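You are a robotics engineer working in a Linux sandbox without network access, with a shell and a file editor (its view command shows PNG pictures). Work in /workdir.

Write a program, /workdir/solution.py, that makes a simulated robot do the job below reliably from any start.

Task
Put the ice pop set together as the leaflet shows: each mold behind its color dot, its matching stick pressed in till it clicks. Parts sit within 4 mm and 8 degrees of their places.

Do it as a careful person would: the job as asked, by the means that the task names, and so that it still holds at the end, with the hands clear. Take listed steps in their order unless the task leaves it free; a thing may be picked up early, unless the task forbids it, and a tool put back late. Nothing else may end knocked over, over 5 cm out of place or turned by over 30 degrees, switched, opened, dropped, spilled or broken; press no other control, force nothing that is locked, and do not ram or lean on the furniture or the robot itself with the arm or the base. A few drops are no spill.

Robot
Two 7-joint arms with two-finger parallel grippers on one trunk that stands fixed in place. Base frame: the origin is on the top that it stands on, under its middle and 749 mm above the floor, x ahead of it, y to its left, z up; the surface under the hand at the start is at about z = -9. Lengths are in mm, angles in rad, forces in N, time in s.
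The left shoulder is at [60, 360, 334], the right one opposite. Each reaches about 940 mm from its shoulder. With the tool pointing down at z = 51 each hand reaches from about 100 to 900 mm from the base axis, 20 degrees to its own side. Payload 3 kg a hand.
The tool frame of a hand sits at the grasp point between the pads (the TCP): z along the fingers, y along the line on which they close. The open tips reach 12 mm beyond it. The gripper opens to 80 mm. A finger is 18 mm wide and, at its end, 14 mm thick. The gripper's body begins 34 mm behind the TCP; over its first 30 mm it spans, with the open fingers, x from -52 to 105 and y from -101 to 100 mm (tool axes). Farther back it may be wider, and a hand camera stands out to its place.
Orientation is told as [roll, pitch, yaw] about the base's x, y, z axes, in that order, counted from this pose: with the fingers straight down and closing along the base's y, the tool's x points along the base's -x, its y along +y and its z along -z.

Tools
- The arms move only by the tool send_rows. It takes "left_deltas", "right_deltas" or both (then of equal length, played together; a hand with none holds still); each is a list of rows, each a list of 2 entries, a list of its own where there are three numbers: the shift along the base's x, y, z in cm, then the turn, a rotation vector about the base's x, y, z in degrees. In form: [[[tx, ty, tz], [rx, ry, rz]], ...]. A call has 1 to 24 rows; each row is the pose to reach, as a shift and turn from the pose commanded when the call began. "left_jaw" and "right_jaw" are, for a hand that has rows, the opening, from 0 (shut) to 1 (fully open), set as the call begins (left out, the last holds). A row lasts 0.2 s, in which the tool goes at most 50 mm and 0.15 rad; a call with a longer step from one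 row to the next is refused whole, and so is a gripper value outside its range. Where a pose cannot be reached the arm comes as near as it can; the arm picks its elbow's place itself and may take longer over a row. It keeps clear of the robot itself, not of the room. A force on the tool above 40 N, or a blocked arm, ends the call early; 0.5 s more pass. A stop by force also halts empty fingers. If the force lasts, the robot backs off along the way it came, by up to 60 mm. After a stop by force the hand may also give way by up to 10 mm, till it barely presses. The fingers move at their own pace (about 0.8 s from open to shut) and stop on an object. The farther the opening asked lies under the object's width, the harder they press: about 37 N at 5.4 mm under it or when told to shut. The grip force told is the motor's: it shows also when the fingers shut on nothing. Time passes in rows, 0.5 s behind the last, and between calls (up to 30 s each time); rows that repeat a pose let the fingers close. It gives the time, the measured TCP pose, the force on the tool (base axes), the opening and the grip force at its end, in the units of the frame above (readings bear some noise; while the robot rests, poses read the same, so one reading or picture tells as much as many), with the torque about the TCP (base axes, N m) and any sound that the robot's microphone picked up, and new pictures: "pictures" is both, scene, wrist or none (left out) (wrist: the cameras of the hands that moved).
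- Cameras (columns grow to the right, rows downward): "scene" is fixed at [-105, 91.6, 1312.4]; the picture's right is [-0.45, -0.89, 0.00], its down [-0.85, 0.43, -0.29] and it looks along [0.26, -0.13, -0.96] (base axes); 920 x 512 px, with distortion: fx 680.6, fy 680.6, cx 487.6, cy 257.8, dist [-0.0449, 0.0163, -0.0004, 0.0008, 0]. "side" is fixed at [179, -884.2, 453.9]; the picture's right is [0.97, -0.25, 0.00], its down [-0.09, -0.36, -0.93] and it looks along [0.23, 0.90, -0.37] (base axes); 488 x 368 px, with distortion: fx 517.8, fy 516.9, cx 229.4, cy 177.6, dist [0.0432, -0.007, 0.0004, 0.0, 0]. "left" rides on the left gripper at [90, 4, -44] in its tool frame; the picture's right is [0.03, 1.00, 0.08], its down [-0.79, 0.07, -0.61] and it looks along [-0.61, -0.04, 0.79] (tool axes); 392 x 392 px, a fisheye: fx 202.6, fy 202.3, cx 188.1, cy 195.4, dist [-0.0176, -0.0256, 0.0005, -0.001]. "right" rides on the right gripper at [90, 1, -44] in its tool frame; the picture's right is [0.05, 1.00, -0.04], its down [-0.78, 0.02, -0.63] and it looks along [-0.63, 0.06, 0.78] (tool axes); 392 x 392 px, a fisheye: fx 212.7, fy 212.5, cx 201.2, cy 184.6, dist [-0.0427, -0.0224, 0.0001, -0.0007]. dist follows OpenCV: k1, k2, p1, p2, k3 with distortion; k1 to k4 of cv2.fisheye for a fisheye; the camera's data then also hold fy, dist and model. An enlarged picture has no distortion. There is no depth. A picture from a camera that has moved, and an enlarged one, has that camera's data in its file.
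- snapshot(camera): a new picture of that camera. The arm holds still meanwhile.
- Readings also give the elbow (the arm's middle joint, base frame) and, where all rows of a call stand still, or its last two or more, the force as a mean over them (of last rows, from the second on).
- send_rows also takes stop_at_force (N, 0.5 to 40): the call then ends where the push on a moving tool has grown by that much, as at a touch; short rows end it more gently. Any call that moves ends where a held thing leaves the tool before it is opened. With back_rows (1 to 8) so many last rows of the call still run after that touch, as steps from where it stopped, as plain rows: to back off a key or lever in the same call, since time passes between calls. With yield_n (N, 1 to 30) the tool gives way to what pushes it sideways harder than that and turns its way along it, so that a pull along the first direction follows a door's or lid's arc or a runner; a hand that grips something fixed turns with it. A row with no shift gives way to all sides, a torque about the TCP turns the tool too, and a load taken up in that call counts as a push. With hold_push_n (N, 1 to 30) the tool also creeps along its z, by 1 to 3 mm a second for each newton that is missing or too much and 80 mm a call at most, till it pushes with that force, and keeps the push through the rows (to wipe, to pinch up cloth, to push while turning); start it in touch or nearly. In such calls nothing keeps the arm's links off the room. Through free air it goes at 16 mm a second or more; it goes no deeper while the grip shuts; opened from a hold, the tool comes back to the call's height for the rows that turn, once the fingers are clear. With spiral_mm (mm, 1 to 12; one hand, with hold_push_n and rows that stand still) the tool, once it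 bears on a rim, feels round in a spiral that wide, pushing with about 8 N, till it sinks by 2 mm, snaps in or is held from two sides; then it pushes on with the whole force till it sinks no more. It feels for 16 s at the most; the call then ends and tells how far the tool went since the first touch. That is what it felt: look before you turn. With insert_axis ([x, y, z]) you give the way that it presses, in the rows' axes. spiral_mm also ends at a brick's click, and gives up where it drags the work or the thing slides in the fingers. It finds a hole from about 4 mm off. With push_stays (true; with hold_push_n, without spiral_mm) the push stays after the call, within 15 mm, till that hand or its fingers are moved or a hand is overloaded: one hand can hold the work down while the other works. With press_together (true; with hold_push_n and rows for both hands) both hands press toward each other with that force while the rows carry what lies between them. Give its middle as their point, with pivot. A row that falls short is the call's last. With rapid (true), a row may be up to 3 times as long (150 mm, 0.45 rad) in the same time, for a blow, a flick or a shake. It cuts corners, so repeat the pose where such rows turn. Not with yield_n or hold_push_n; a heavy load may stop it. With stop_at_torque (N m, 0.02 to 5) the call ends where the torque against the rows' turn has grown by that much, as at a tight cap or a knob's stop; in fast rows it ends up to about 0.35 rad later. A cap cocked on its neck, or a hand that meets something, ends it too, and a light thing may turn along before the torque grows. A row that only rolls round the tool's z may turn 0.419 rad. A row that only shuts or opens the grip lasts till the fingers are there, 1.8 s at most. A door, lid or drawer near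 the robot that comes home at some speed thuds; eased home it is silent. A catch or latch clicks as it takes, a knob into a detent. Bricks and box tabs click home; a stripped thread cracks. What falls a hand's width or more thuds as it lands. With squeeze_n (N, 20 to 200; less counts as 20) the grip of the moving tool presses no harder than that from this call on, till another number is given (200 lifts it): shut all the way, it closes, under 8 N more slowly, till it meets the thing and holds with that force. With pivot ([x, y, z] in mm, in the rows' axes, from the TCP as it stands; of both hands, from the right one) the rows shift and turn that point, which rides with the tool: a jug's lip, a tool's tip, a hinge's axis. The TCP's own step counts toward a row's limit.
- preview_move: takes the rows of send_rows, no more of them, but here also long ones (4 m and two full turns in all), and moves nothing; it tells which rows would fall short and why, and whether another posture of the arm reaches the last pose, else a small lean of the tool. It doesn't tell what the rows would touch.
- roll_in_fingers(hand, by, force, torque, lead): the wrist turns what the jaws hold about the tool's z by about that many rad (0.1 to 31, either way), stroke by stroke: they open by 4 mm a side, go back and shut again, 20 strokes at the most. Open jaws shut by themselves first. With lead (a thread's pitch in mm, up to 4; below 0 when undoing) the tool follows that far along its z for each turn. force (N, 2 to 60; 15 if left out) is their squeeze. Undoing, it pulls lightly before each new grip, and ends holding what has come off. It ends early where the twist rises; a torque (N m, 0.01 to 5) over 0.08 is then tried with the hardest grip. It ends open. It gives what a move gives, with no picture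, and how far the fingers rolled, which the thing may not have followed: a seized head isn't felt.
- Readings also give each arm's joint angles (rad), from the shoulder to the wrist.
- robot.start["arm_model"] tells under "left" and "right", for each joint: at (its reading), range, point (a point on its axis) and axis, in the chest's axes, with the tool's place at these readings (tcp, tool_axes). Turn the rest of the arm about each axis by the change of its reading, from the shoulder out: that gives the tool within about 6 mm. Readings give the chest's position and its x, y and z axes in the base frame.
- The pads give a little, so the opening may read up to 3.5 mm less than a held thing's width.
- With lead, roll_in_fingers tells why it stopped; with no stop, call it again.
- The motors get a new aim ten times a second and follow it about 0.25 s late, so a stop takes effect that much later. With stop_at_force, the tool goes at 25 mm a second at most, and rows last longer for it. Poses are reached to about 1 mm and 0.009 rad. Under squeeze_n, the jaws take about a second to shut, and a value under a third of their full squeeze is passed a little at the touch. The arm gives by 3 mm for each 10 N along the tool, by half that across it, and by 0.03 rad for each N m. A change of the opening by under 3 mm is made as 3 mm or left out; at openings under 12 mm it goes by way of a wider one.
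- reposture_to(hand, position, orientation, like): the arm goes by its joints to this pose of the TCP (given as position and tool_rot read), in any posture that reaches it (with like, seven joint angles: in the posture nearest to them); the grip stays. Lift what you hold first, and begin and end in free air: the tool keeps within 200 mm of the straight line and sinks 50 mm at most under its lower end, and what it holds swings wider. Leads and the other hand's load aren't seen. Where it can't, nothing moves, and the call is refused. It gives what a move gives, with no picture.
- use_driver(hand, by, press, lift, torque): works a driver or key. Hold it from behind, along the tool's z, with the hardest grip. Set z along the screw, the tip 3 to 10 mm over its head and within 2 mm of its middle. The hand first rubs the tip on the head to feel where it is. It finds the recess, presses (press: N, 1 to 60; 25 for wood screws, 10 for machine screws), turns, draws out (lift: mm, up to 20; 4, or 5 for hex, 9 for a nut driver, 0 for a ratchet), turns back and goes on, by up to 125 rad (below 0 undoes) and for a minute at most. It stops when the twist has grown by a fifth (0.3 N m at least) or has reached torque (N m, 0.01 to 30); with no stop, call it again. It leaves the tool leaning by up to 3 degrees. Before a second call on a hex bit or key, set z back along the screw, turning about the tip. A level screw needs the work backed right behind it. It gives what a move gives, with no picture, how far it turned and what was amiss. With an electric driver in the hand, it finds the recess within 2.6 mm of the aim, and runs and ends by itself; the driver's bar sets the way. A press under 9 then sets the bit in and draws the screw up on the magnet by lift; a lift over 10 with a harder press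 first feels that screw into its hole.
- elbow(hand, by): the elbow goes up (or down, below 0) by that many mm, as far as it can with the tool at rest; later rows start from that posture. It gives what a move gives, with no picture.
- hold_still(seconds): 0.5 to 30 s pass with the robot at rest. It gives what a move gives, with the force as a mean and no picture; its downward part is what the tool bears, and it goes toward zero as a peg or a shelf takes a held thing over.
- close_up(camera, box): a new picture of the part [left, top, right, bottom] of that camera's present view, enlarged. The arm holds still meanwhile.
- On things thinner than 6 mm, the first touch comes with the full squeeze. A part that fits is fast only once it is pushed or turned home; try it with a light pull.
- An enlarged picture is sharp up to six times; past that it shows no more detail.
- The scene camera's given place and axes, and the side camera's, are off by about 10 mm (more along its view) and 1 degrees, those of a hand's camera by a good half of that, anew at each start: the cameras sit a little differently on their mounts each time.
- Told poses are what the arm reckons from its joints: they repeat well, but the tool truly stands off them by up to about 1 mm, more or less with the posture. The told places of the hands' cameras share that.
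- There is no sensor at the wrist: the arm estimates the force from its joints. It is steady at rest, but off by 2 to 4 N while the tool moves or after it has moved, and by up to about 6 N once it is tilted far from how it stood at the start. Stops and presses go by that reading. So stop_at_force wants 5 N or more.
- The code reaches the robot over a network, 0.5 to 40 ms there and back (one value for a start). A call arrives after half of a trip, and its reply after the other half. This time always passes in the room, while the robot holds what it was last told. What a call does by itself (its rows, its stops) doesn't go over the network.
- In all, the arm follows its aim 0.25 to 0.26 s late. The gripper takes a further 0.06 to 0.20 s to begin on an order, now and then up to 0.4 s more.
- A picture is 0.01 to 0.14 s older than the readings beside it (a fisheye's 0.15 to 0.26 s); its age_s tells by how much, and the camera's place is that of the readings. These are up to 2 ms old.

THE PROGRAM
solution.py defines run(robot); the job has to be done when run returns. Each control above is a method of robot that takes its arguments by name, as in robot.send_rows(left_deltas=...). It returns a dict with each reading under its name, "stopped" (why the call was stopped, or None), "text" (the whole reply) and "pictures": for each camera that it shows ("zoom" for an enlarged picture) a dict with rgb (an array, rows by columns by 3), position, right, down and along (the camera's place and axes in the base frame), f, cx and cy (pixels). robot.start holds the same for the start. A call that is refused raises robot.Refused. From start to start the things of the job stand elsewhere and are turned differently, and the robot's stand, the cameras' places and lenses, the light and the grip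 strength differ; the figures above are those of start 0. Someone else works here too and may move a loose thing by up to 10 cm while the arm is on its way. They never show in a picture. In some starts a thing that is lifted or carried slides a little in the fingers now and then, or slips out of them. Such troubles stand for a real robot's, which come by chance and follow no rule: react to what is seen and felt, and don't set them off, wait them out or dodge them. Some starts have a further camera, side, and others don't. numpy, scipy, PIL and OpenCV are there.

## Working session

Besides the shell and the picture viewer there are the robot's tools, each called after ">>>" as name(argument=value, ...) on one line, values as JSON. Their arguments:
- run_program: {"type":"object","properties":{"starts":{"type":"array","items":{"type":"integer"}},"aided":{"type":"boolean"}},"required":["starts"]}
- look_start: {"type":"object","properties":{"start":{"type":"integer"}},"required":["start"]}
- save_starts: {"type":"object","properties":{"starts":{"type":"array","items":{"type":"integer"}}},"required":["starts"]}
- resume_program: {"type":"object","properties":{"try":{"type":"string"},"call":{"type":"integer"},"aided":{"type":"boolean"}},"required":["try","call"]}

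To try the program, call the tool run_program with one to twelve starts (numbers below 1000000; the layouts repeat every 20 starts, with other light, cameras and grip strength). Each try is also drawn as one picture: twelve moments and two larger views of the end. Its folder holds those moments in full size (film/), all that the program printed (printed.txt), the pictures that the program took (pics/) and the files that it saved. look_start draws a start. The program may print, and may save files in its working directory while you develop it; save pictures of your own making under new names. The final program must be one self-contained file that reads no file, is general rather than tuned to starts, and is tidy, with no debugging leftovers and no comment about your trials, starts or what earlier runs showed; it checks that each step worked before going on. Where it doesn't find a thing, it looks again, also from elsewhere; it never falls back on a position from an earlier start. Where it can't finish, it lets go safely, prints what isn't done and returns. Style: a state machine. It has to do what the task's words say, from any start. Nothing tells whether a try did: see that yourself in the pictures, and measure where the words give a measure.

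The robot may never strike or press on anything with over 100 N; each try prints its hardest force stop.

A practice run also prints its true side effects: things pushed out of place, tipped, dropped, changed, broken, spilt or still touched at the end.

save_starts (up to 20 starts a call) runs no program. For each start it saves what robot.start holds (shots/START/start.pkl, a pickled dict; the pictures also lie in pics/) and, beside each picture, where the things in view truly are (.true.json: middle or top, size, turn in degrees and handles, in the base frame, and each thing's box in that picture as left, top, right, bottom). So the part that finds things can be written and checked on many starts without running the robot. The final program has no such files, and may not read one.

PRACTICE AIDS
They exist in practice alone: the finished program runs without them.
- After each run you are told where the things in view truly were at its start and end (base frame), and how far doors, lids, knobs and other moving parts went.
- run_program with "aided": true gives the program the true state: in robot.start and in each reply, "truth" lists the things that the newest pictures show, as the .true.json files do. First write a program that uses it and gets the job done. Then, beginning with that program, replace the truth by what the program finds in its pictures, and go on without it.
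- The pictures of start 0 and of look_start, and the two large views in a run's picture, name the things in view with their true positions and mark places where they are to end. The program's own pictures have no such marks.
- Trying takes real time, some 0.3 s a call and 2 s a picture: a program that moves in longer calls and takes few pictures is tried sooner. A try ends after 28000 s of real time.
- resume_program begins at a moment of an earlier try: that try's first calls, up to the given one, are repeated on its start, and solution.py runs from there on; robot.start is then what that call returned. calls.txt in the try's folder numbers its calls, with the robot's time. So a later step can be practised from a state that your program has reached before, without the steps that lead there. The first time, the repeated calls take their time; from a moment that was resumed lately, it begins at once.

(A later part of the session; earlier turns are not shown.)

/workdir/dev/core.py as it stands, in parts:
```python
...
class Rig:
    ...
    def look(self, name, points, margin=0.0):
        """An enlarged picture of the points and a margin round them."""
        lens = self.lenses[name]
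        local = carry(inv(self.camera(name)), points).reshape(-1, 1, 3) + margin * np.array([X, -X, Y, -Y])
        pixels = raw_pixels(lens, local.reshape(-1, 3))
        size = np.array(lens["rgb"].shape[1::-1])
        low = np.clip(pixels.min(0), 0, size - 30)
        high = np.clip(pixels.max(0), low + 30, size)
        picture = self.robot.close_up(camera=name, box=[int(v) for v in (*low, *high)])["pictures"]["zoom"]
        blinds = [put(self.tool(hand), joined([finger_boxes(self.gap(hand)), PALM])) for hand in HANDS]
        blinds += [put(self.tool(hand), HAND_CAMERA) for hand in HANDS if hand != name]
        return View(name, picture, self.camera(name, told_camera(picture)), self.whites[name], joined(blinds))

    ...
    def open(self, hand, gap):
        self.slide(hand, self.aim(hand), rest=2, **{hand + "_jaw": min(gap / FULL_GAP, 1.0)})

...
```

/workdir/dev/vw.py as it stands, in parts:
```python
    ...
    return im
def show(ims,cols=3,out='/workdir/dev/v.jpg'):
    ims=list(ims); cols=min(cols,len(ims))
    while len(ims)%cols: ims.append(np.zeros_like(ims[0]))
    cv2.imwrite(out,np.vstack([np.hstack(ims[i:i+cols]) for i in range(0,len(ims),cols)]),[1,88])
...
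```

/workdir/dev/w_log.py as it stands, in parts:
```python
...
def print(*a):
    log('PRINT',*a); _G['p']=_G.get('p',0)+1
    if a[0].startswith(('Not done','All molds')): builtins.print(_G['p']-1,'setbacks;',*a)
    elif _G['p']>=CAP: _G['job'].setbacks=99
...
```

```bash
cd /workdir; cat > dev/zp.py <<'E'
import sys,glob,cv2,numpy as np
run=sys.argv[1]; want=[int(a) for a in sys.argv[2:]]
calls=[l.split() for l in open(f'/workdir/runs/{run}/calls.txt') if 'close_up' in l]
pics=sorted(glob.glob(f'/workdir/runs/{run}/pics/*_zoom.png'),key=lambda p:int(p.split('/')[-1].split('_')[0]))
print(len(calls),len(pics))
m={int(c[0]):(p,c[1]) for c,p in zip(calls,pics)}
ims=[]
for n in want:
    p,t=m[n]; im=cv2.imread(p); k=400/max(im.shape[:2]); im=cv2.warpAffine(im,np.array([[k,0,0],[0,k,0.]]),(400,400),flags=cv2.INTER_AREA)
    cv2.putText(im,f'{n} {t}s',(4,16),0,0.55,(255,0,255),2); ims.append(im)
while len(ims)%4: ims.append(np.zeros_like(ims[0]))
cv2.imwrite('/workdir/dev/v.jpg',np.vstack([np.hstack(ims[i:i+4]) for i in range(0,len(ims),4)]),[1,88])
E
python3 dev/zp.py 037_start119 245 246 299 300 330 331 407 408 475 476 482 483
```

```text
194 194
```

View /workdir/dev/v.jpg

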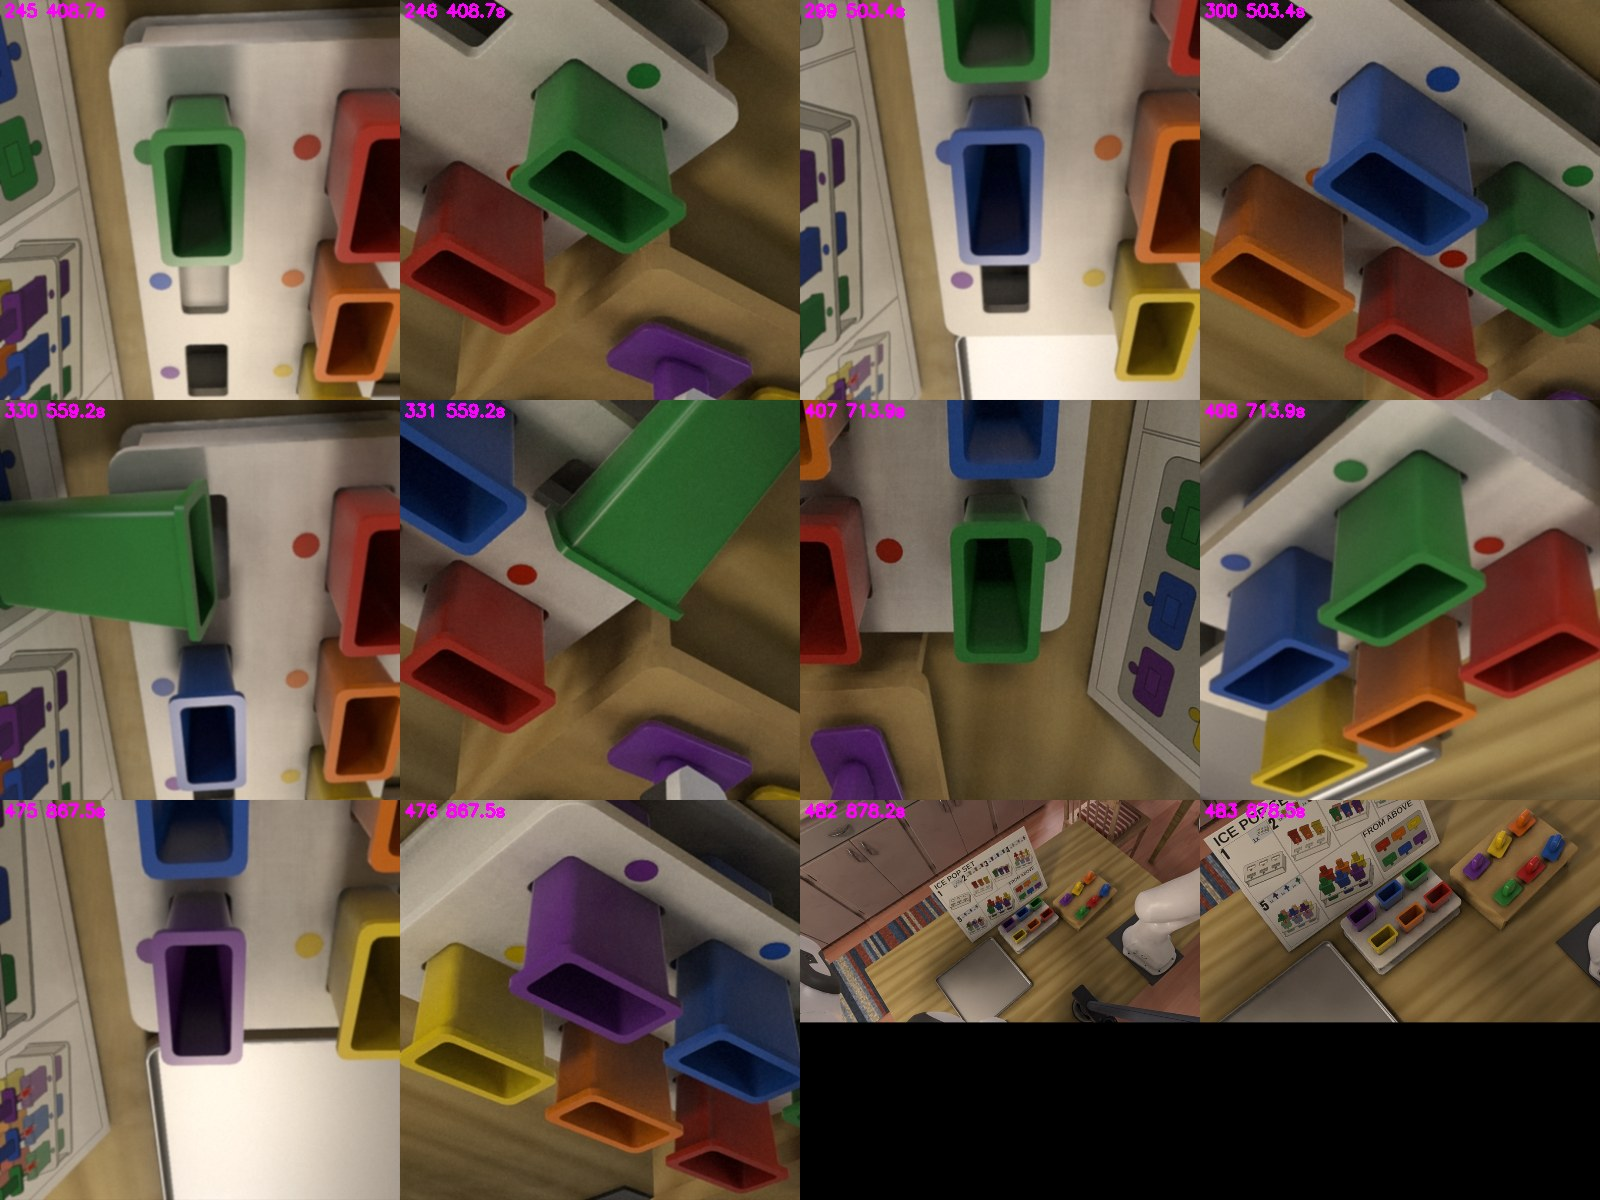

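```bash
cd /workdir; python3 dev/zp.py 037_start119 305 309 320 321 322 323 338 344 348 365 490 494; sed -n 303,335p runs/037_start119/calls.txt | tr '\n' ';'
```

```text
194 194
303 528.4 s reposture_to;304 529.3 s send_rows;305 529.3 s close_up;306 531.2 s send_rows;307 532.0 s reposture_to;308 533.3 s send_rows;309 533.4 s close_up;310 534.1 s send_rows;311 536.1 s send_rows;312 538.2 s send_rows;313 539.4 s send_rows;314 540.5 s send_rows;315 542.0 s send_rows;316 543.0 s reposture_to;317 544.1 s send_rows;318 547.6 s reposture_to;319 548.5 s send_rows;320 548.5 s close_up;321 548.5 s close_up;322 548.6 s close_up;323 548.6 s close_up;324 549.8 s send_rows;325 552.3 s send_rows;326 555.2 s send_rows;327 556.6 s send_rows;328 557.5 s send_rows;329 559.2 s send_rows;330 559.2 s close_up;331 559.2 s close_up;332 560.2 s send_rows;333 561.1 s send_rows;334 563.0 s reposture_to;335 564.8 s reposture_to;
```

View /workdir/dev/v.jpg

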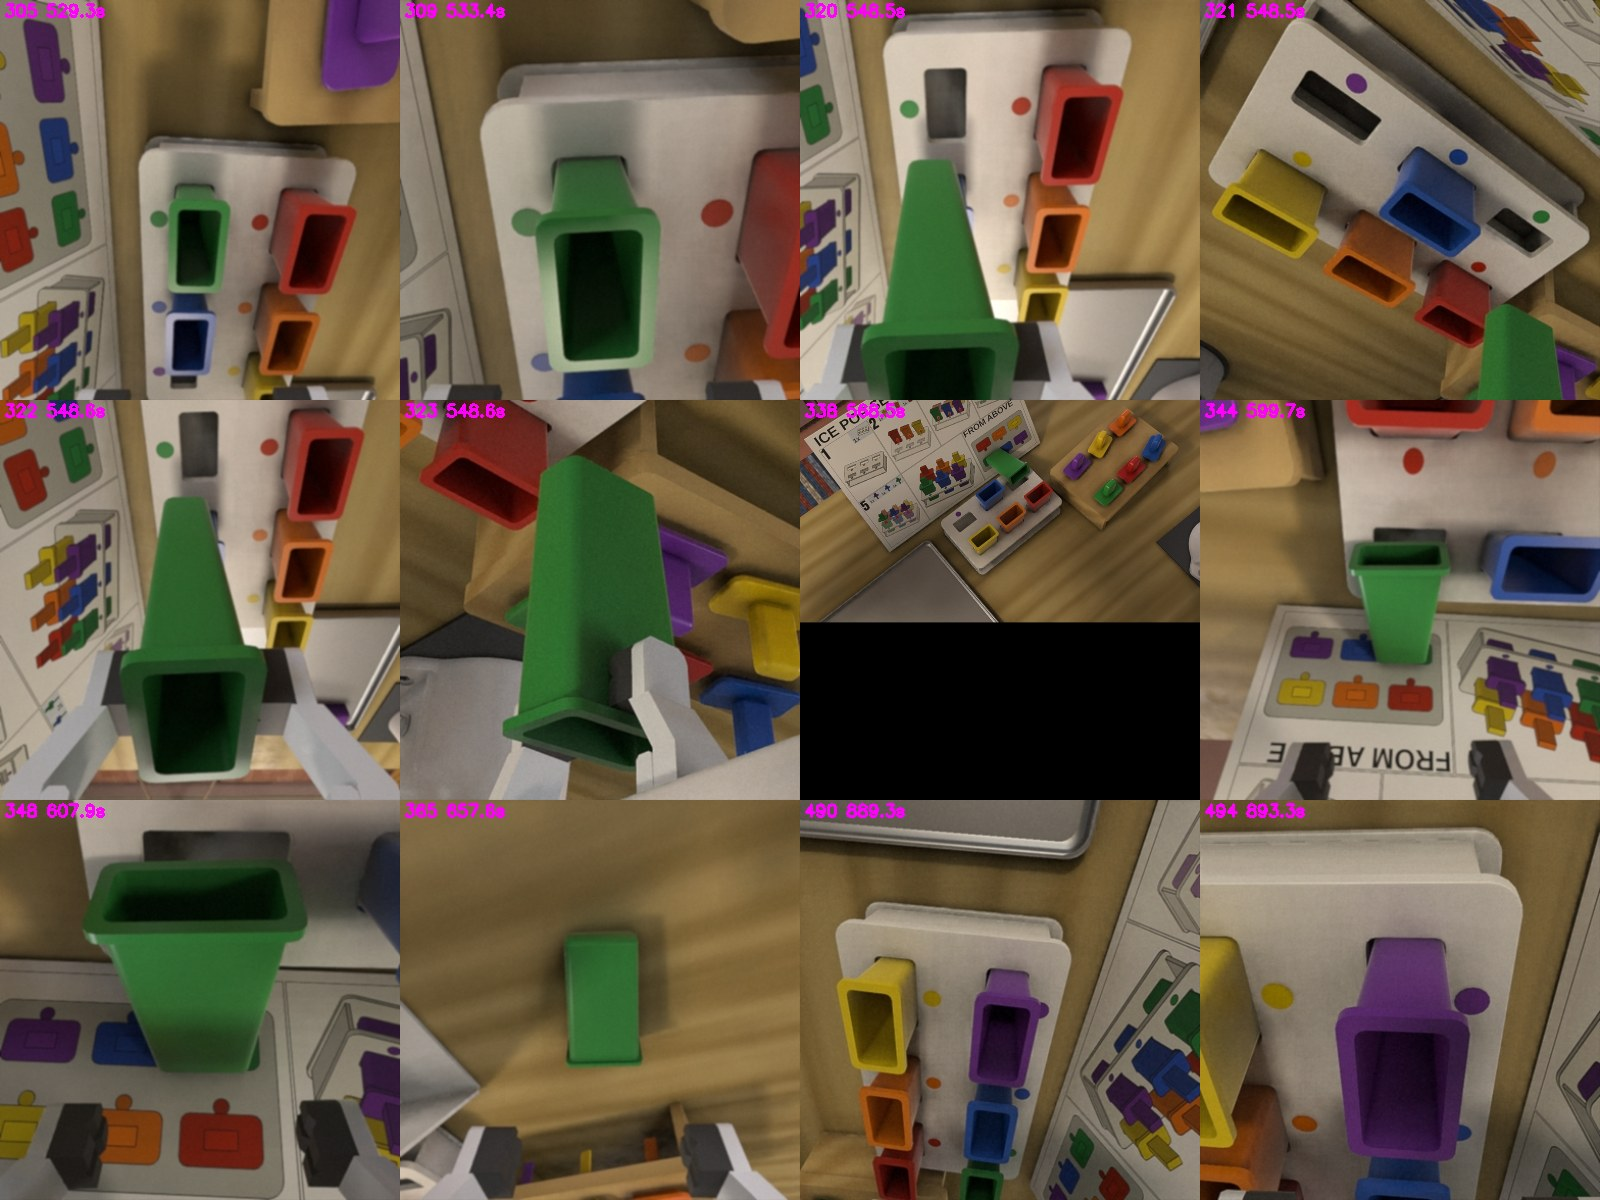

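```bash
cd /workdir; cat dev/src/b_shapes.py dev/src/g_table.py
```

```text
# ---------------------------------------------------------------- the things, at their nominal size

HUES = {"red": 3, "orange": 25, "yellow": 50, "green": 120, "blue": 221, "purple": 274}
STAND_HEIGHT, DOT_RADIUS, SEAT_HEIGHT = 49.5, 5.8, 42.0
# The stand's frame lies in the middle of its top plate, with y toward the back row.
SLOTS = np.array([(x, y, 0.0) for y in (32, -32) for x in (68, 0, -68)])
DOTS = SLOTS - 21 * Y
STAND_RIM = np.array([(-108, -64.4, 0), (-108, 64.4, 0), (108, 64.4, 0), (108, -64.4, 0)])
STAND_BASE = np.array([box(106, 62, (-44, -49.5)), box(104, 53, (-8, -44))])
PLATE_SPOTS = np.concatenate([grid((-90, -68, -34, 0, 34, 68, 90), (-8, 55), [0]), grid((-34, 34), (-32, 32), [0])])
# The frames of leaflet, tray and board lie on the table.  The leaflet leans back along its x.
LEAFLET_SHEET = np.array([(0, -210, 0), (0, 210, 0), (152, 210, 265), (152, -210, 265)], float)
LEAFLET_BOXES = np.array([put(turn(Y, 30), box((0, 10), 210, (0, 305), 3)), box((110, 195), 210, (0, 190), 3)])
TRAY_RIM = np.array([(-130, -135, 14), (-130, 135, 14), (130, 135, 14), (130, -135, 14)], float)
BOARD_HEIGHT = 66.0


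def loft(*rings):
    """The corner points of a convex piece from rounded rectangles: (z, half x, half y, radius)."""
    angles = np.radians(grid((0, 90, 180, 270), (0.1, 30, 60, 89.9)).sum(1))
    ways = np.column_stack([np.cos(angles), np.sin(angles), 0 * angles])
    return np.concatenate([np.sign(ways) * (x - r, y - r, 0) + r * ways + z * Z for z, x, y, r in rings])


class Shape:
    """A union of convex pieces.  A rest is a turn in which it can lie, and its height over the table there."""

    def __init__(self, pieces, scale, rests=()):
        self.pieces = [piece * scale for piece in pieces]
        self.boxes = np.array([box(*zip(piece.min(0), piece.max(0))) for piece in self.pieces])
        points = np.concatenate(self.pieces)
        self.middle = (points.min(0) + points.max(0)) / 2
        broadest = max(self.boxes, key=lambda one: np.sort(one[3, :3])[1:].prod())
        self.core = broadest[:3, 3]
        self.rests = [shift(z=height - carry(rest, points)[:, 2].min()) @ rest for rest, height in rests]


def plate_shape(scale):
    return Shape([loft((0, 108, 64.4, 10), (-4, 108, 64.4, 10))], scale)


# The frames of mold and stick coincide when the stick is home: z up, origin in the mold's mouth.
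def mold_shape(scale):
    rim = loft((-0.3, 26.3, 14.9, 4.2), (-3.2, 26.3, 14.9, 4.2))
    body = loft((-3, 22.5, 12.0, 4), (-82, 20.1, 9.3, 4.2), (-84.4, 18.3, 7.5, 2.6))
    return Shape([rim, body], scale, [(turn(X, 86), 3), (turn(Y, 85.5), 3), (np.eye(4), 3), (turn(X, 180), 3)])


def stick_shape(scale):
    guard = loft((0.3, 27.7, 16.4, 5.8), (4.0, 27.7, 16.4, 5.8))
    handle = loft((4, 10.9, 6.1, 3), (38.6, 10.9, 6.1, 3), (40.8, 10, 5.2, 2.1), (41.7, 7.9, 3.1, 0.1))
    plug = loft((0.5, 21.4, 10.4, 3), (-3.1, 21.4, 10.4, 3), (-6.3, 19.1, 8.1, 1.5))
    blade = loft((-6, 6.2, 1.35, 1.3), (-57, 6.2, 1.35, 1.3))
    lying = [(turn(axis, degrees), 0) for axis, degrees in ((X, 75), (X, 106), (Y, 69), (Y, 115))]
    return Shape([guard, handle, plug, blade], scale, [(np.eye(4), 15 * scale), *lying])


# ---------------------------------------------------------------- what is known of the table

@dataclass(eq=False)
class Grasp:
    """The tool's pose in a part's frame.  With a top grasp the part can be set in; a plain one is square to it."""
    tool: np.ndarray
    width: float
    opening: float
    cost: float
    top: bool
    plain: bool


def list_grasps(tops, sides, scale):
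    """Grasps from the top and from the sides.  A site is (closing axis, height, width, cost), the best one first."""
    grasps = []
    leans = [180] + [180 + way * lean for lean in (15, 30, 38, 45, 52) for way in (1, -1)]
    kinds = (True, tops, leans, (0,), (14, 8)), (False, sides, range(90, 450, 15), (1, 4, 7, 10, 12), (13, 7))
    for top, sites, angles, backs, spares in kinds:
        for site, degrees, back, spare, way in itertools.product(sites, angles, backs, spares, (1, -1)):
            closing, height, width, cost = site
            along = carry(turn(closing, degrees), Z)
            tool = facing(along, way * np.cross(closing, along), height * scale * Z - back * along)
            plain = site is sites[0] and degrees % 180 == angles[0] % 180 and (back, spare) == (backs[0], spares[0])
            if back < 8 or width > 20:
                cost += (back / 9) ** 4 + 8 / spare
                grasps.append(Grasp(tool, width * scale, width * scale + spare, cost, top, plain))
    return grasps


def mold_grasps(scale):
    """From the sides, the fingers have to get past the rim and shut beside it."""
    sides = [(X, -54, 42.4, 0.0), (X, -44, 43.0, 0.3), (X, -66, 41.7, 0.5), (X, -34, 43.6, 0.6), (X, -26, 44.1, 0.8),
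             (X, -18, 44.5, 1.5), (Y, -54, 21.1, 0.0), (Y, -44, 21.8, 0.3), (Y, -70, 20.0, 0.5)]
    rim = mold_shape(scale).boxes[:1]

    def room(grasp):
        coming = [put(shift(z=-back), finger_boxes(grasp.opening + 3)) for back in range(0, 60, 15)]
        return clearance(put(grasp.tool, np.array([*coming, finger_boxes(grasp.width)])), rim).min()

    return [grasp for grasp in list_grasps([(Y, -5, 29.5, 0.0)], sides, scale) if grasp.top or room(grasp) > 2.5]


def stick_grasps(scale):
    sides = [(X, -24, 12.4, 0.0), (X, -36, 12.4, 0.5), (X, 22, 21.8, 0.3),
             (Y, -24, 2.8, 0.2), (Y, -36, 2.8, 0.7), (Y, 22, 12.2, 0.3)]
    tops = [(closing, height, width, cost + (height - 22) / 4)
            for closing, width, cost in ((Y, 12.2, 0.0), (X, 21.8, 1.5)) for height in (22, 28, 34)]
    guard_edges = [facing(-out, way * np.cross(Z, out), (reach * out + 2 * Z) * scale + 12 * out)
                   for out, reach in ((X, 22.5), (-X, 22.5), (Y, 11.3), (-Y, 11.3)) for way in (1, -1)]
    return list_grasps(tops, sides, scale) + [Grasp(tool, 4.0, 16.0, 3.0, False, False) for tool in guard_edges]


def nearest_way_round(place, like):
    """A part looks the same after half a turn about its length."""
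    return place if like is None or place[:3, 0] @ like[:3, 0] > 0 else place @ turn(Z, 180)


@dataclass(eq=False)
class Part:
    color: str
    kind: str
    slot: int
    shape: Shape
    grasps: list
    pose: np.ndarray = None
    home: np.ndarray = None
    placed: bool = False
    clicked: bool = False
    setbacks: int = 0
    bumps: int = 0
    hints: list = field(default_factory=list)  # where to look for it while it is lost
    failed: list = field(default_factory=list)  # the picks that went wrong

    def __str__(self):
        return f"{self.color} {self.kind}"

    @property
    def step(self):
        """The leaflet's order: molds before sticks, the back row before the front row."""
        return self.kind == "stick", self.slot // 3

    @property
    def middle(self):
        return carry(self.pose, self.shape.middle)


class Table:
    """The poses of the things as last seen.  A part that is held or lost has none."""

    def __init__(self, stand, scale, colors):
        self.stand, self.scale = stand, scale
        self.level = stand[2, 3] - STAND_HEIGHT * scale
        self.plate = plate_shape(scale)
        self.leaflet = self.tray = joined([])
        self.tray_frame = None
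        kinds = [("mold", mold_shape(scale), mold_grasps(scale)), ("stick", stick_shape(scale), stick_grasps(scale))]
        self.parts = [Part(color, kind, slot, shape, grasps)
                      for kind, shape, grasps in kinds for slot, color in enumerate(colors)]

    def twin(self, part):
        return next(other for other in self.parts if other.slot == part.slot and other is not part)

    def seat(self, part):
        """Where the part belongs: a mold in its slot, a stick in its mold."""
        twin = self.twin(part)
        if part.kind == "stick" and twin.placed:
            return twin.pose
        return self.stand @ shift(*(SLOTS[part.slot] + SEAT_HEIGHT * Z) * self.scale)

    def in_its_mold(self, part, place):
        offset = inv(self.seat(part)) @ place
        return part.kind == "stick" and norm(offset[:2, 3]) < 22 and abs(offset[2, 3]) < 40 and offset[2, 2] > 0.85

    def in_stand(self, part):
        return part.placed or part.pose is not None and self.in_its_mold(part, part.pose)

    def note(self, part, place):
        part.pose, part.hints = place, []
        standing = place[2, 2] > 0.98 and abs(place[2, 3] - self.level - part.shape.rests[0][2, 3]) < 8
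        if part.kind == "stick" and standing:
            if part.home is not None and apart(part.home, place)[0] > 12:
                self.move_board(nearest_way_round(place, part.home) @ inv(part.home))
            part.home = place

    def lose(self, part, place=None):
        """Forgets a part's pose.  It will be looked for at the given place first, then where it was."""
        part.hints = [carry(hint, part.shape.middle) for hint in (place, part.pose) if hint is not None] + part.hints
        part.pose, part.placed = None, False

    def move_board(self, move):
        for part in self.parts:
            if part.home is not None:
                part.home = move @ part.home

    def note_stand(self, place):
        """What sits in the stand goes along with it."""
        place = flat_pose(*place[:2, 3], self.stand[2, 3], np.degrees(spin(place)[2]))
        for part in list(filter(self.in_stand, self.parts)):
            self.note(part, place @ inv(self.stand) @ part.pose)
        self.stand = place

    def note_tray(self, frame, scale):
        x, y, z = TRAY_RIM[2] * scale - Z
        walls = [box(way * np.array([x - 8, x]), y, (0, z)) for way in (1, -1)]
        walls += [box(x, way * np.array([y - 8, y]), (0, z)) for way in (1, -1)]
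        self.tray_frame, self.tray = frame, put(frame, np.array([*walls, box(x, y, (0, 2))]))

    def board(self):
        """The sticks' board, as a box round the places where they stood."""
        homes = [part.home[:2, 3] for part in self.parts if part.home is not None]
        if not homes:
            return joined([])
        middle, size, degrees = cv2.minAreaRect(np.float32(homes))
        x, y = np.array(size) / 2 + 42 * self.scale
        return put(flat_pose(*middle, self.level, degrees), box(x, y, (0, BOARD_HEIGHT * self.scale)))[None]

    def part_boxes(self, but=()):
        return joined(put(part.pose, part.shape.boxes)
                      for part in self.parts if part.pose is not None and part not in but)

    def in_the_way(self, part):
        """The stray parts that lie over this part's seat."""
        way = put(self.seat(part), scaled(box(24, 13, (-SEAT_HEIGHT, 100)), self.scale))[None]
        return [other for other in self.parts if other is not part and other.pose is not None and not other.placed
                and clearance(put(other.pose, other.shape.boxes)[None], way)[0] < 1]

    def stand_box(self):
        return put(self.stand, scaled(box(108, 64.4, (-STAND_HEIGHT, 0)), self.scale))[None]

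    def screens(self, but=()):
        """What may hide a part."""
        return joined([self.part_boxes(but), self.stand_box(), self.board(), self.leaflet])

    def obstacles(self, but=()):
        return joined([self.screens(but), self.tray, [box(1500, 1500, (self.level - 100, self.level))]])
```

```bash
cd /workdir; cp solution.py dev/solution_037.py; cat > solution.py <<'E'
import numpy as np
def show(o,tag):
    print(tag,'t',o['t'],'L',o.get('left_position'),o.get('left_tool_rot'),'gap',o.get('left_finger_gap'),'F',o.get('left_wrist_force'),o.get('stopped'),[l for l in o['text'].splitlines() if l.startswith('heard')])
def tr(o):
    for t in o.get('truth') or []:
        if t['name'] in ('green ice pop mold','ice pop stand'): print('   ',t['name'],t['centre'],t['yaw'],t.get('tilt'))
def run(robot):
    show(robot.start,'start')
    for c in ('left','right'):
        o=robot.close_up(camera=c,box=[90,90,300,300])
    tr(o)
E
cat dev/src/i_plan.py
```

```text
# ---------------------------------------------------------------- planning and making moves

MARGIN, LIFT, HOVER = 15.0, 110.0, 125.0
LIFT_COSTS = {LIFT: 0.0, 63.0: 3.0}
ARM_GAP = 21.0  # what the robot keeps between its two arms
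STEEP = -0.6  # at the table, the upward part of a tool's z is below this
HANDOVER, DETOUR = 3.0, 10.0  # the costs of changing hands, and of laying a part down to grasp it anew
PARKING_SPOTS = ((470, 600, 350), (470, 520, 350), (380, 520, 350), (330, 440, 350))
CARRYING_SPOTS = ((370, 380, 220), (370, 330, 260), (330, 400, 300))


@dataclass
class Hold:
    """A part in a hand; `held` is its pose in the tool's frame."""
    hand: str
    part: Part
    grasp: Grasp
    held: np.ndarray

    @property
    def boxes(self):
        return put(self.held, self.part.shape.boxes)


@dataclass(eq=False)
class Pick:
    """A way to pick a part up.  The posture is the one a lift's length before the grasp."""
    cost: float
    hand: str = None
    grasp: Grasp = None
    lift: float = LIFT
    posture: np.ndarray = None


def backed(tool, distances):
    return np.array([tool @ shift(z=-distance) for distance in distances])


def raised(tool, heights):
    return np.array([shift(z=height) @ tool for height in heights])


def pick_stroke(tool, lift):
    return joined([backed(tool, (lift, 50, 25, 0)), raised(tool, (25, 50, lift))])


def tightness(room):
    return np.where(room > 0.5, 6 / (1 + abs(room)), np.inf)


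def outlying(poses):
    """Below 1 for poses over the middle of the table, where a part that slips out won't fall to the floor."""
    return norm((poses[..., :2, 3] - (330, 0)) / (280, 470), axis=-1)


def viewpoint(rig, hand, spot, axes, distance, squint):
    """The tool pose with these axes from which the camera sees the spot, `squint` degrees off the fingers' line."""
    return shift(*(spot - carry(axes, rig.brackets[hand][:3, 3] + carry(turn(Y, -squint), distance * Z)))) @ axes


def takeovers(part, tool, gap, top):
    """The plain top grasps, or side grasps, that leave room for another hand which holds the part like this."""
    giver = put(tool, hand_boxes(gap))[None]
    return [grasp for grasp in part.grasps if grasp.plain and grasp.top == top
            and clearance(giver, put(grasp.tool, hand_boxes(grasp.opening)))[0] > 3]


def lying_rest(part, tool):
    """Of the ways that the part can lie on the table, the one in which this tool points down the most."""
    rests = [rest @ turn(Z, way) for rest in part.shape.rests if abs(rest[2, 2]) < 0.5 for way in (0, 180)]
    rest = min(rests, key=lambda rest: (rest @ tool)[2, 2])
    return shift(*-carry(rest, part.shape.middle) * (1, 1, 0)) @ rest


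@functools.cache
def pushing_stances():
    """Poses of shut fingers behind a part whose top is at the origin and that is to go along x, and their costs."""
    stances = grid(range(18, 80, 7), range(0, 360, 15), (0, 20, -20, 40, -40), (0, 20, -20))
    tools = []
    for back, yaw, pitch, roll in stances:
        tool = turn(Z, yaw) @ DOWN @ turn(Y, pitch) @ turn(X, roll) @ shift(z=-8)
        tools.append(shift(-back, 0, -8 - corners(put(tool, finger_boxes(0)))[:, 2].min()) @ tool)
    back, yaw, pitch, roll = abs(stances.T)
    return np.array(tools), back / 8 + (pitch + roll) / 20 + 2 * abs(np.sin(np.radians(yaw)))


class Mover:
    """Finds postures and ways that keep clear of the things and of the robot, and moves the arms along them."""

    def __init__(self, rig, obstacles):
        self.rig, self.obstacles = rig, obstacles
        self.hold = None
        self.parked = {hand: joined([]) for hand in HANDS}
        self.random = np.random.default_rng(0)

    def carries(self, hand):
        return self.hold is not None and self.hold.hand == hand

    def riding(self, hand):
        load = [self.hold.boxes] if self.carries(hand) else []
        return joined([hand_boxes(self.rig.gap(hand)), *load])

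    def bulk(self, hand):
        return self.rig.arms[hand].bulk(self.rig.posture(hand)[None], self.riding(hand))[0]

    def around(self, hand, other_arm=None, but=()):
        """What this arm has to keep clear of.  Unless its boxes are given, the other arm is taken to be parked."""
        other = OTHER[hand]
        other_arm = joined([self.rig.arms[other].column, self.parked[other] if other_arm is None else other_arm])
        return joined([self.obstacles(but), self.rig.fixtures, padded(other_arm, ARM_GAP)])

    def room(self, hand, postures, riding, obstacles):
        arm = self.rig.arms[hand]
        bulk = arm.bulk(postures, riding)
        return np.minimum(clearance(bulk, obstacles), clearance(bulk[:, 6:], arm.column))

    def hand_room(self, hand, tools, riding, obstacles):
        return clearance(put(tools[..., None, :, :], riding), joined([obstacles, self.rig.arms[hand].column]))

    def follow(self, hand, strokes, obstacles):
        """For each row of tool poses, the best postures that lead through it, and their cost (infinite if none)."""
        arm, strokes = self.rig.arms[hand], np.array(strokes)
        seeds = np.array([arm.seeds(stroke[0]) for stroke in strokes])
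        goals = np.repeat(strokes, seeds.shape[1], axis=0)
        postures, chain, costs = seeds.reshape(-1, 7), [], 0.0
        for step in range(strokes.shape[1]):
            postures, reached = arm.solve(goals[:, step], postures, 0 if step else 30)
            room = self.room(hand, postures, joined([]), obstacles)
            costs = np.maximum(costs, np.where(reached, arm.strain(postures) + tightness(room), np.inf))
            chain.append(postures)
        costs = costs + 0.03 * abs(chain[0] - self.rig.posture(hand)).sum(1)
        best = np.arange(len(strokes)) * seeds.shape[1] + costs.reshape(len(strokes), -1).argmin(1)
        return np.stack(chain, 1)[best], costs[best]

    def route(self, hand, goal):
        """Postures that lead to the goal's in free air, the shortest way through a random road map, or None."""
        arm, riding = self.rig.arms[hand], self.riding(hand)
        obstacles = self.around(hand, self.bulk(OTHER[hand]))
        nodes = np.array([self.rig.posture(hand), goal])
        needed = np.minimum(self.room(hand, nodes, riding, obstacles) - 1, MARGIN)

        farthest = max(1, *outlying(arm.tools(nodes))) if self.carries(hand) else np.inf

        def free(i, j, leeway):
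            postures = np.linspace(nodes[i], nodes[j], int(abs(nodes[i] - nodes[j]).max() / 0.04) + 3)
            from_ends = abs(postures[:, None] - nodes[:2]).max(2)
            margins = np.minimum((needed + 40 * np.maximum(from_ends - 0.1, 0)).min(1), MARGIN)
            return (outlying(arm.tools(postures)).max() < farthest + leeway
                    and np.all(self.room(hand, postures, riding, obstacles) >= margins))

        for scatter, leeway in ((0.0, 0.05), (0.15, 0.05), (0.3, 0.05), (0.3, 0.25), (0.6, np.inf)):
            extra = nodes[0] + np.clip(self.random.uniform(-0.2, 1.2, (60, 1)), 0, 1) * (goal - nodes[0])
            extra = np.clip(extra + self.random.normal(0, scatter, extra.shape), arm.low + 0.15, arm.high - 0.15)
            nodes = np.concatenate([nodes, extra[self.room(hand, extra, riding, obstacles) > 25][:20 * bool(scatter)]])
            queue, visited = [(0.0, 0.0, [0])], set()
            while queue:
                _, length, way = heapq.heappop(queue)
                if way[-1] in visited or (len(way) > 1 and not free(*way[-2:], leeway)):
                    continue
                if way[-1] == 1:
                    return nodes[way]
                visited.add(way[-1])
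                for node, leg in enumerate(norm(nodes - nodes[way[-1]], axis=1) + 0.3):
                    heapq.heappush(queue, (length + leg + norm(nodes[node] - goal), length + leg, way + [node]))
        return None

    def try_travel(self, hand, goal, posture):
        """Takes the tool to a pose if there is a free way, and tells whether there was."""
        rig, arm = self.rig, self.rig.arms[hand]
        if within(goal, rig.tool(hand), 1.5, 1) and abs(posture - rig.posture(hand)).max() < 1:
            return True
        way = self.route(hand, posture)
        if way is None:
            return False
        stops = [stop for start, end in zip(way, way[1:])
                 for stop in np.linspace(start, end, int(abs(end - start)[:6].max() / 1.1) + 2)[1:]]
        for tool, stop in zip([*arm.tools(np.array(stops))[:-1], goal], stops):
            self.advance(hand, tool, stop)
        return True

    def advance(self, hand, tool, posture, halvings=3):
        """Goes one leg by the joints.  What the robot refuses is gone by halves, the shortest bits straight."""
        rig = self.rig
        try:
            rig.swing(hand, tool, posture)
        except rig.robot.Refused:
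            if halvings:
                halfway = (rig.posture(hand) + posture) / 2
                self.advance(hand, rig.arms[hand].tools(halfway[None])[0], halfway, halvings - 1)
                self.advance(hand, tool, posture, halvings - 1)
            else:
                rig.slide(hand, tool, stop_at_force=12)
        if not within(tool, rig.tool(hand), 15, 8):
            raise Setback(f"the {hand} arm was stopped on its way")

    def travel(self, hand, goal, posture):
        if not self.try_travel(hand, goal, posture):
            raise Setback(f"the {hand} arm has no free way")

    def go(self, hand, goals, other_arm=None):
        """Goes to the first of these tool poses that is free and within easy reach.  Tells whether there was one."""
        goals = np.array(goals)
        obstacles = self.around(hand, self.bulk(OTHER[hand]) if other_arm is None else other_arm)
        goals = goals[self.hand_room(hand, goals, self.riding(hand), obstacles) > MARGIN]
        for batch in (goals[first:first + 12] for first in range(0, len(goals), 12)):
            postures, costs = self.follow(hand, batch[:, None], obstacles)
            if any(self.try_travel(hand, batch[k], postures[k, 0]) for k in np.nonzero(costs < 2.5)[0][:2]):
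                return True
        return False

    def retire(self, hand):
        spots = CARRYING_SPOTS if self.carries(hand) else PARKING_SPOTS
        if not self.go(hand, [flat_pose(x, SIDE[hand] * y, z, SIDE[hand] * 30) @ DOWN for x, y, z in spots]):
            return False
        if not self.carries(hand):
            self.parked[hand] = self.bulk(hand)
        return True

    def park(self, hand):
        """Takes an arm to its own side; the other arm too, if that one is in its way."""
        if not (self.retire(hand) or self.retire(OTHER[hand]) and self.retire(hand)):
            raise Setback(f"the {hand} arm can't get out of the way")

    def watch(self, seat):
        """Brings the free hand to where its camera sees the held part and its seat from the side, if it can."""
        hand, tool = OTHER[self.hold.hand], self.rig.tool(self.hold.hand)
        points = corners(joined([put(tool, self.hold.boxes[:1]), put(seat, self.hold.part.shape.boxes[:1])]))
        screens = joined([self.obstacles(()), self.rig.fixtures, put(tool, joined([PALM, HAND_CAMERA]))])
        options = []
        for bearing, distance, slope, squint in grid(range(0, 360, 15), (310, 380, 460), (22, 34), (58, 40)):
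            axes = turn(Z, bearing) @ turn(Y, slope + squint - 90) @ DOWN
            goal = viewpoint(self.rig, hand, points.mean(0), axes, distance, squint)
            eye = carry(goal, self.rig.brackets[hand][:3, 3])
            askew = 1 - abs(unit((eye - tool[:3, 3]) * (1, 1, 0)) @ tool[:3, 1])
            crossing_over = ramp(-SIDE[hand] * goal[1, 3], -250, 100)
            options.append((2 * askew + crossing_over + distance / 150 + 4 * hidden(eye, points, screens).mean(), goal))
        self.rig.open(hand, FULL_GAP)
        working = joined(put(shift(z=-drop), padded(self.bulk(self.hold.hand), 10)) for drop in (0, HOVER / 2, HOVER))
        working = put(shift(z=seat[2, 3] + HOVER - (tool @ self.hold.held)[2, 3]), working)
        return self.go(hand, [goal for _, goal in sorted(options, key=lambda option: option[0])], working)

    def lowering(self, hand, tools, gap, height, but=()):
        """For lowering the tool from a height into each of these poses: the posture up there, and the cost."""
        strokes = np.array([raised(tool, (height, height / 2, 0)) for tool in tools])
        obstacles = self.around(hand, but=but)
        postures, costs = self.follow(hand, strokes, obstacles)
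        return postures[:, 0], costs + tightness(self.hand_room(hand, strokes, hand_boxes(gap), obstacles).min(1))

    def setting_in(self, hand, part, grasp, seat):
        tools = [seat @ turn(Z, way) @ grasp.tool for way in (0, 180)]
        return self.lowering(hand, tools, grasp.width + 8, HOVER, [part])[1].min()

    def fitting_grasps(self, part, place, but=()):
        grasps = [grasp for grasp in part.grasps if (place @ grasp.tool)[2, 2] < STEEP]
        hands = np.array([put(place @ grasp.tool, hand_boxes(grasp.opening)) for grasp in grasps])
        hand_free = clearance(hands, self.obstacles([part, *but])) > 0.5
        palm_free = clearance(hands[:, 6:], put(place, part.shape.boxes)) > 4
        return list(itertools.compress(grasps, hand_free & palm_free))

    def list_picks(self, part, place):
        """The picks that the hands have room for, the cheapest first."""
        around = {hand: self.around(hand, but=[part]) for hand in HANDS}
        picks = []
        for grasp, hand in itertools.product(self.fitting_grasps(part, place), HANDS):
            tool = place @ grasp.tool
            strokes = np.array([pick_stroke(tool, lift) for lift in LIFT_COSTS])
            rooms = self.hand_room(hand, strokes, hand_boxes(grasp.opening), around[hand]).min(1)
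            failures = sum(hand == tried.hand and within(grasp.tool, tried.grasp.tool, 15, 10) for tried in part.failed)
            cost = (grasp.cost + HANDOVER * (not grasp.top) + 6 * (1 + tool[2, 2]) + 2 * failures ** 2
                    + 2 * ramp(-SIDE[hand] * tool[1, 3], -100, 150))
            picks += [Pick(cost + LIFT_COSTS[lift] + tightness(room), hand, grasp, lift)
                      for lift, room in zip(LIFT_COSTS, rooms)]
        return sorted(picks, key=lambda pick: pick.cost)

    def plan_pick(self, part, place, seat):
        """The best pick within reach, counting the way on to the seat.  Its cost is infinite if there is none."""
        @functools.cache
        def onward(hand, grasp, at_once=False):
            takers = [] if grasp.top else takeovers(part, grasp.tool, grasp.opening, top=True)
            direct = (self.setting_in(hand, part, grasp, seat) if grasp.top
                      else onward(OTHER[hand], takers[0], True) if takers else np.inf)
            layings = 1 if (lying_rest(part, grasp.tool) @ grasp.tool)[2, 2] < STEEP else 2
            return direct if at_once else min(direct, DETOUR * layings + HANDOVER * grasp.top)

        picks, best = self.list_picks(part, place), Pick(np.inf)
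        while picks and picks[0].cost < best.cost - 0.5:
            hand = picks[0].hand
            batch = [pick for pick in picks if pick.hand == hand][:12]
            picks = [pick for pick in picks if pick not in batch]
            strokes = [pick_stroke(place @ pick.grasp.tool, pick.lift) for pick in batch]
            for pick, postures, cost in zip(batch, *self.follow(hand, strokes, self.around(hand, but=[part]))):
                if pick.cost + cost < best.cost:
                    pick.cost, pick.posture = pick.cost + cost + onward(hand, pick.grasp), postures[0]
                    best = min(best, pick, key=lambda one: one.cost)
        return best

    def standing(self, level, but=()):
        """The boxes of all that rises over the table."""
        boxes = joined([self.obstacles(but), self.rig.fixtures, *(arm.column for arm in self.rig.arms.values())])
        return boxes[[corners([one])[:, 2].max() > level + 6 for one in boxes]]

    def ways_out(self, part, level):
        """Rows of shifts that slide a lying part away without pushing anything, to the most open places first."""
        boxes = put(part.pose, part.shape.boxes)
        moves = np.array([turn(Z, bearing) @ shift(length) @ turn(Z, -bearing)
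                          for bearing, length in grid(range(0, 360, 10), (30, 60, 100, 150))])
        ways = np.eye(4) + np.linspace(0, 1, 9)[:, None, None] * (moves - np.eye(4))[:, None]
        room = clearance(put(ways[:, :, None], boxes), self.standing(level, [part]), enough=90)
        free = (room.min(1) > min(room[0, 0] - 0.5, 3)) & (outlying(moves @ part.pose) < max(outlying(part.pose), 1.15))
        openness = [np.log1p(len(self.fitting_grasps(part, move @ part.pose))) - norm(move[:3, 3]) / 150
                    for move in moves[free]]
        return ways[free][np.argsort(openness + room[free, -1] / 30)[::-1]]

    def plan_push(self, part, seat, level):
        """How shut fingers can push a part to where it can be picked: hand, first and last pose, posture; or None."""
        boxes = put(part.pose, part.shape.boxes)
        if corners(boxes)[:, 2].min() > level + 20 or abs(part.pose[2, 2]) > 0.7:
            return None
        plumb = carry(part.pose, part.shape.core) + np.arange(60, -1, -1)[:, None] * Z
        top = plumb[hidden(plumb[0], plumb, padded(boxes, -1)).argmax()]

        @functools.cache
        def behind(hand, heading):
            tools, costs = pushing_stances()
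            tools = facing(Z, np.array(heading), top) @ tools
            costs = costs + tightness(self.hand_room(hand, tools, hand_boxes(0), self.around(hand)) - 1)
            best = np.argsort(costs)[:150]
            return tools[best], costs[best]

        hands = sorted(HANDS, key=lambda hand: -SIDE[hand] * top[1])
        for way, hand in itertools.product(self.ways_out(part, level), hands):
            starts, costs = behind(hand, tuple(unit(way[-1, :3, 3]).round(3)))
            if np.isfinite(costs[0]):
                strokes = joined([[shift(z=LIFT)], way[::2], [shift(z=LIFT) @ way[-1]]]) @ starts[:, None]
                around = self.around(hand, but=[part])
                costs = costs + tightness(self.hand_room(hand, strokes, hand_boxes(0), around).min(1) - 1)
                best = np.argsort(costs)[:24]
                postures, efforts = self.follow(hand, strokes[best], around)
                k = np.argmin(costs[best] + efforts)
                reachable = np.isfinite(costs[best[k]] + efforts[k])
                if reachable and np.isfinite(self.plan_pick(part, way[-1] @ part.pose, seat).cost):
                    return hand, *strokes[best[k], [1, -2]], postures[k, 0]
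        return None

    def plan_handover(self, grasps):
        """Where the hands can meet: the part's pose, one of the grasps, and the postures of giver and waiting taker."""
        giver, taker = self.hold.hand, OTHER[self.hold.hand]
        giving = inv(self.hold.held)
        variants = grid((340, 410, 280), (0, 80, -80), (235, 300), (0, -30, -60, 25), (0, 25, -25), (0, 20, -20))
        oddness = abs(variants - variants[0]) @ (1 / 70, 1 / 80, 1 / 65, 1 / 30, 1 / 25, 1 / 20)
        around = {hand: self.around(hand, joined([])) for hand in HANDS}
        for batch in np.array_split(variants[np.argsort(oddness)][:180], 15) if grasps else []:
            options = []
            for grasp, (x, y, z, tip, yaw, roll) in itertools.product(grasps, batch):
                across = SIDE[giver] * (grasp.tool - giving)[:3, 2]
                up = 0.01 * grasp.tool[:3, 0] - (grasp.tool + giving)[:3, 2]
                level = inv(facing(up, np.cross(across, up), (grasp.tool + giving)[:3, 3] / 2))
                options.append((flat_pose(x, y, z, yaw) @ turn(X, roll) @ turn(Y, tip) @ level, grasp))
            strokes = {giver: np.array([backed(place @ giving, (0, 80)) for place, _ in options]),
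                       taker: np.array([backed(place @ grasp.tool, (0, 70)) for place, grasp in options])}
            postures, bulks, costs = {}, {}, 0.0
            for hand in HANDS:
                postures[hand], efforts = self.follow(hand, strokes[hand], around[hand])
                room = self.hand_room(hand, strokes[hand], self.riding(hand), around[hand]).min(1)
                bulks[hand] = self.rig.arms[hand].bulk(postures[hand][:, 0], FLANGE)
                costs = costs + efforts + tightness(room - MARGIN)
            for k in np.argsort(costs):
                if costs[k] < 4 and clearance(bulks[giver][k][None], bulks[taker][k])[0] > ARM_GAP + 5:
                    return *options[k], postures[giver][k, 0], postures[taker][k, 1]
        return None

    def plan_set_down(self, places, height):
        """Those poses that the held part can be lowered into from a height, best first, with the postures up there."""
        tools = np.array(places) @ inv(self.hold.held)
        postures, costs = self.lowering(self.hold.hand, tools, self.hold.grasp.width + 8, height)
        return [(places[k], postures[k]) for k in np.argsort(costs) if np.isfinite(costs[k])]

    def free_places(self, level):
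        """Poses on open parts of the table in which the held part can lie with room for a hand."""
        shape, giving = self.hold.part.shape, inv(self.hold.held)
        rest = lying_rest(self.hold.part, giving)
        draws = self.random.uniform((180, -440, level, 0), (580, 440, level, 360), (1500, 4))
        places = np.array([flat_pose(*draw) for draw in draws]) @ rest
        places = places[outlying(places) < 1.05]
        hand = put(giving, hand_boxes(self.hold.grasp.width + 14))
        room = clearance(put(places[:, None], joined([hand, shape.boxes])), self.standing(level), enough=MARGIN)
        return places[np.argsort(-room, kind="stable")[:30]]
```

>>> resume_program(try="037_start119", call=327, aided=true)

```text
start 119: the program ran to its end; ended at 557 s after 2 calls; force stops 0; side effects: ip mold green is still touched; picture: runs/039_start119/film.png
truly, at the start (base frame, mm): ice pop stand middle [402.0, -37.0, 23.0], turned 92.0 degrees; red ice pop mold middle [262.0, 248.0, 14.0], turned 92.0 degrees; orange ice pop mold middle [256.0, 167.0, 14.0], turned -96.0 degrees; yellow ice pop mold middle [400.0, 344.0, 14.0], turned -58.0 degrees; green ice pop mold middle [405.0, 166.0, 14.0], turned -127.0 degrees; blue ice pop mold middle [402.0, 253.0, 14.0], turned 88.0 degrees; purple ice pop mold middle [259.0, 334.0, 14.0], turned 92.0 degrees; red ice pop stick middle [296.0, -301.0, 64.0], turned -84.0 degrees; orange ice pop stick middle [390.0, -364.0, 64.0], turned -84.0 degrees; yellow ice pop stick middle [382.0, -291.0, 64.0], turned 112.0 degrees; green ice pop stick middle [288.0, -228.0, 64.0], turned 96.0 degrees; blue ice pop stick middle [304.0, -374.0, 64.0], turned -68.0 degrees; purple ice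 pop stick middle [374.0, -218.0, 64.0], turned 101.0 degrees; mold tray middle [326.0, 250.0, 4.0], turned -88.0 degrees; leaflet middle [595.0, -15.0, 130.0], turned -89.0 degrees; bamboo drying board middle [339.0, -296.0, 32.0], turned -84.0 degrees
truly, at the end (base frame, mm): ice pop stand middle [402.0, -37.0, 23.0], turned 92.0 degrees; red ice pop mold middle [370.0, -110.0, 48.0], turned 92.0 degrees; orange ice pop mold middle [368.0, -38.0, 48.0], turned 91.0 degrees; yellow ice pop mold middle [366.0, 33.0, 48.0], turned 91.0 degrees; green ice pop mold middle [439.0, -109.0, 54.0], turned 92.0 degrees; blue ice pop mold middle [436.0, -36.0, 48.0], turned 92.0 degrees; purple ice pop mold middle [259.0, 334.0, 14.0], turned 92.0 degrees; red ice pop stick middle [296.0, -301.0, 64.0], turned -84.0 degrees; orange ice pop stick middle [390.0, -364.0, 64.0], turned -84.0 degrees; yellow ice pop stick middle [382.0, -291.0, 64.0], turned 112.0 degrees; green ice pop stick middle [288.0, -228.0, 64.0], turned 96.0 degrees; blue ice pop stick middle [304.0, -374.0, 64.0], turned -68.0 degrees; purple ice pop stick middle [374.0, -218.0, 64.0], turned 101.0 degrees; leaflet middle [595.0, -15.0, 130.0], turned -89.0 degrees; bamboo drying board middle [339.0, -296.0, 32.0], turned -84.0 degrees; mold tray middle [326.0, 250.0, 4.0], turned -88.0 degrees
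start t 556.6 L [554.1, 0.4, 310.0] [0.0, -0.277, -2.352] gap 79.9 F [1.3, 3.5, -0.7] None []
    ice pop stand [402.0, -37.0, 23.0] 92.0 0
    green ice pop mold [439.0, -109.0, 54.0] 92.0 14
```

```bash
cd /workdir; cat > solution.py <<'E'
import numpy as np
def show(o,tag):
  for h in ('left','right'):
    print(tag,h,o.get(h+'_position'),o.get(h+'_tool_rot'),'gap',o.get(h+'_finger_gap'),'F',o.get(h+'_wrist_force'))
  print(o.get('stopped'),[l for l in o['text'].splitlines() if l.startswith('heard')])
def tr(o):
    for t in o.get('truth') or []:
        if t['name'].endswith('pop mold') and t['centre'][2]>35: print('   ',t['name'],t['centre'],t['yaw'],t.get('tilt'))
def run(robot):
    show(robot.start,'start')
    for c in ('left','right'):
        o=robot.close_up(camera=c,box=[90,90,300,300])
    tr(o)
E
sed -n 238,246p runs/037_start119/calls.txt | tr '\n' ';';echo;  sed -n 468,476p runs/037_start119/calls.txt | tr '\n' ';'
```

```text
238 398.1 s close_up;239 399.1 s send_rows;240 401.6 s send_rows;241 404.5 s send_rows;242 406.0 s send_rows;243 406.9 s send_rows;244 408.7 s send_rows;245 408.7 s close_up;246 408.7 s close_up;
468 857.1 s close_up;469 858.1 s send_rows;470 860.7 s send_rows;471 863.6 s send_rows;472 864.9 s send_rows;473 866.0 s send_rows;474 867.5 s send_rows;475 867.5 s close_up;476 867.5 s close_up;
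```

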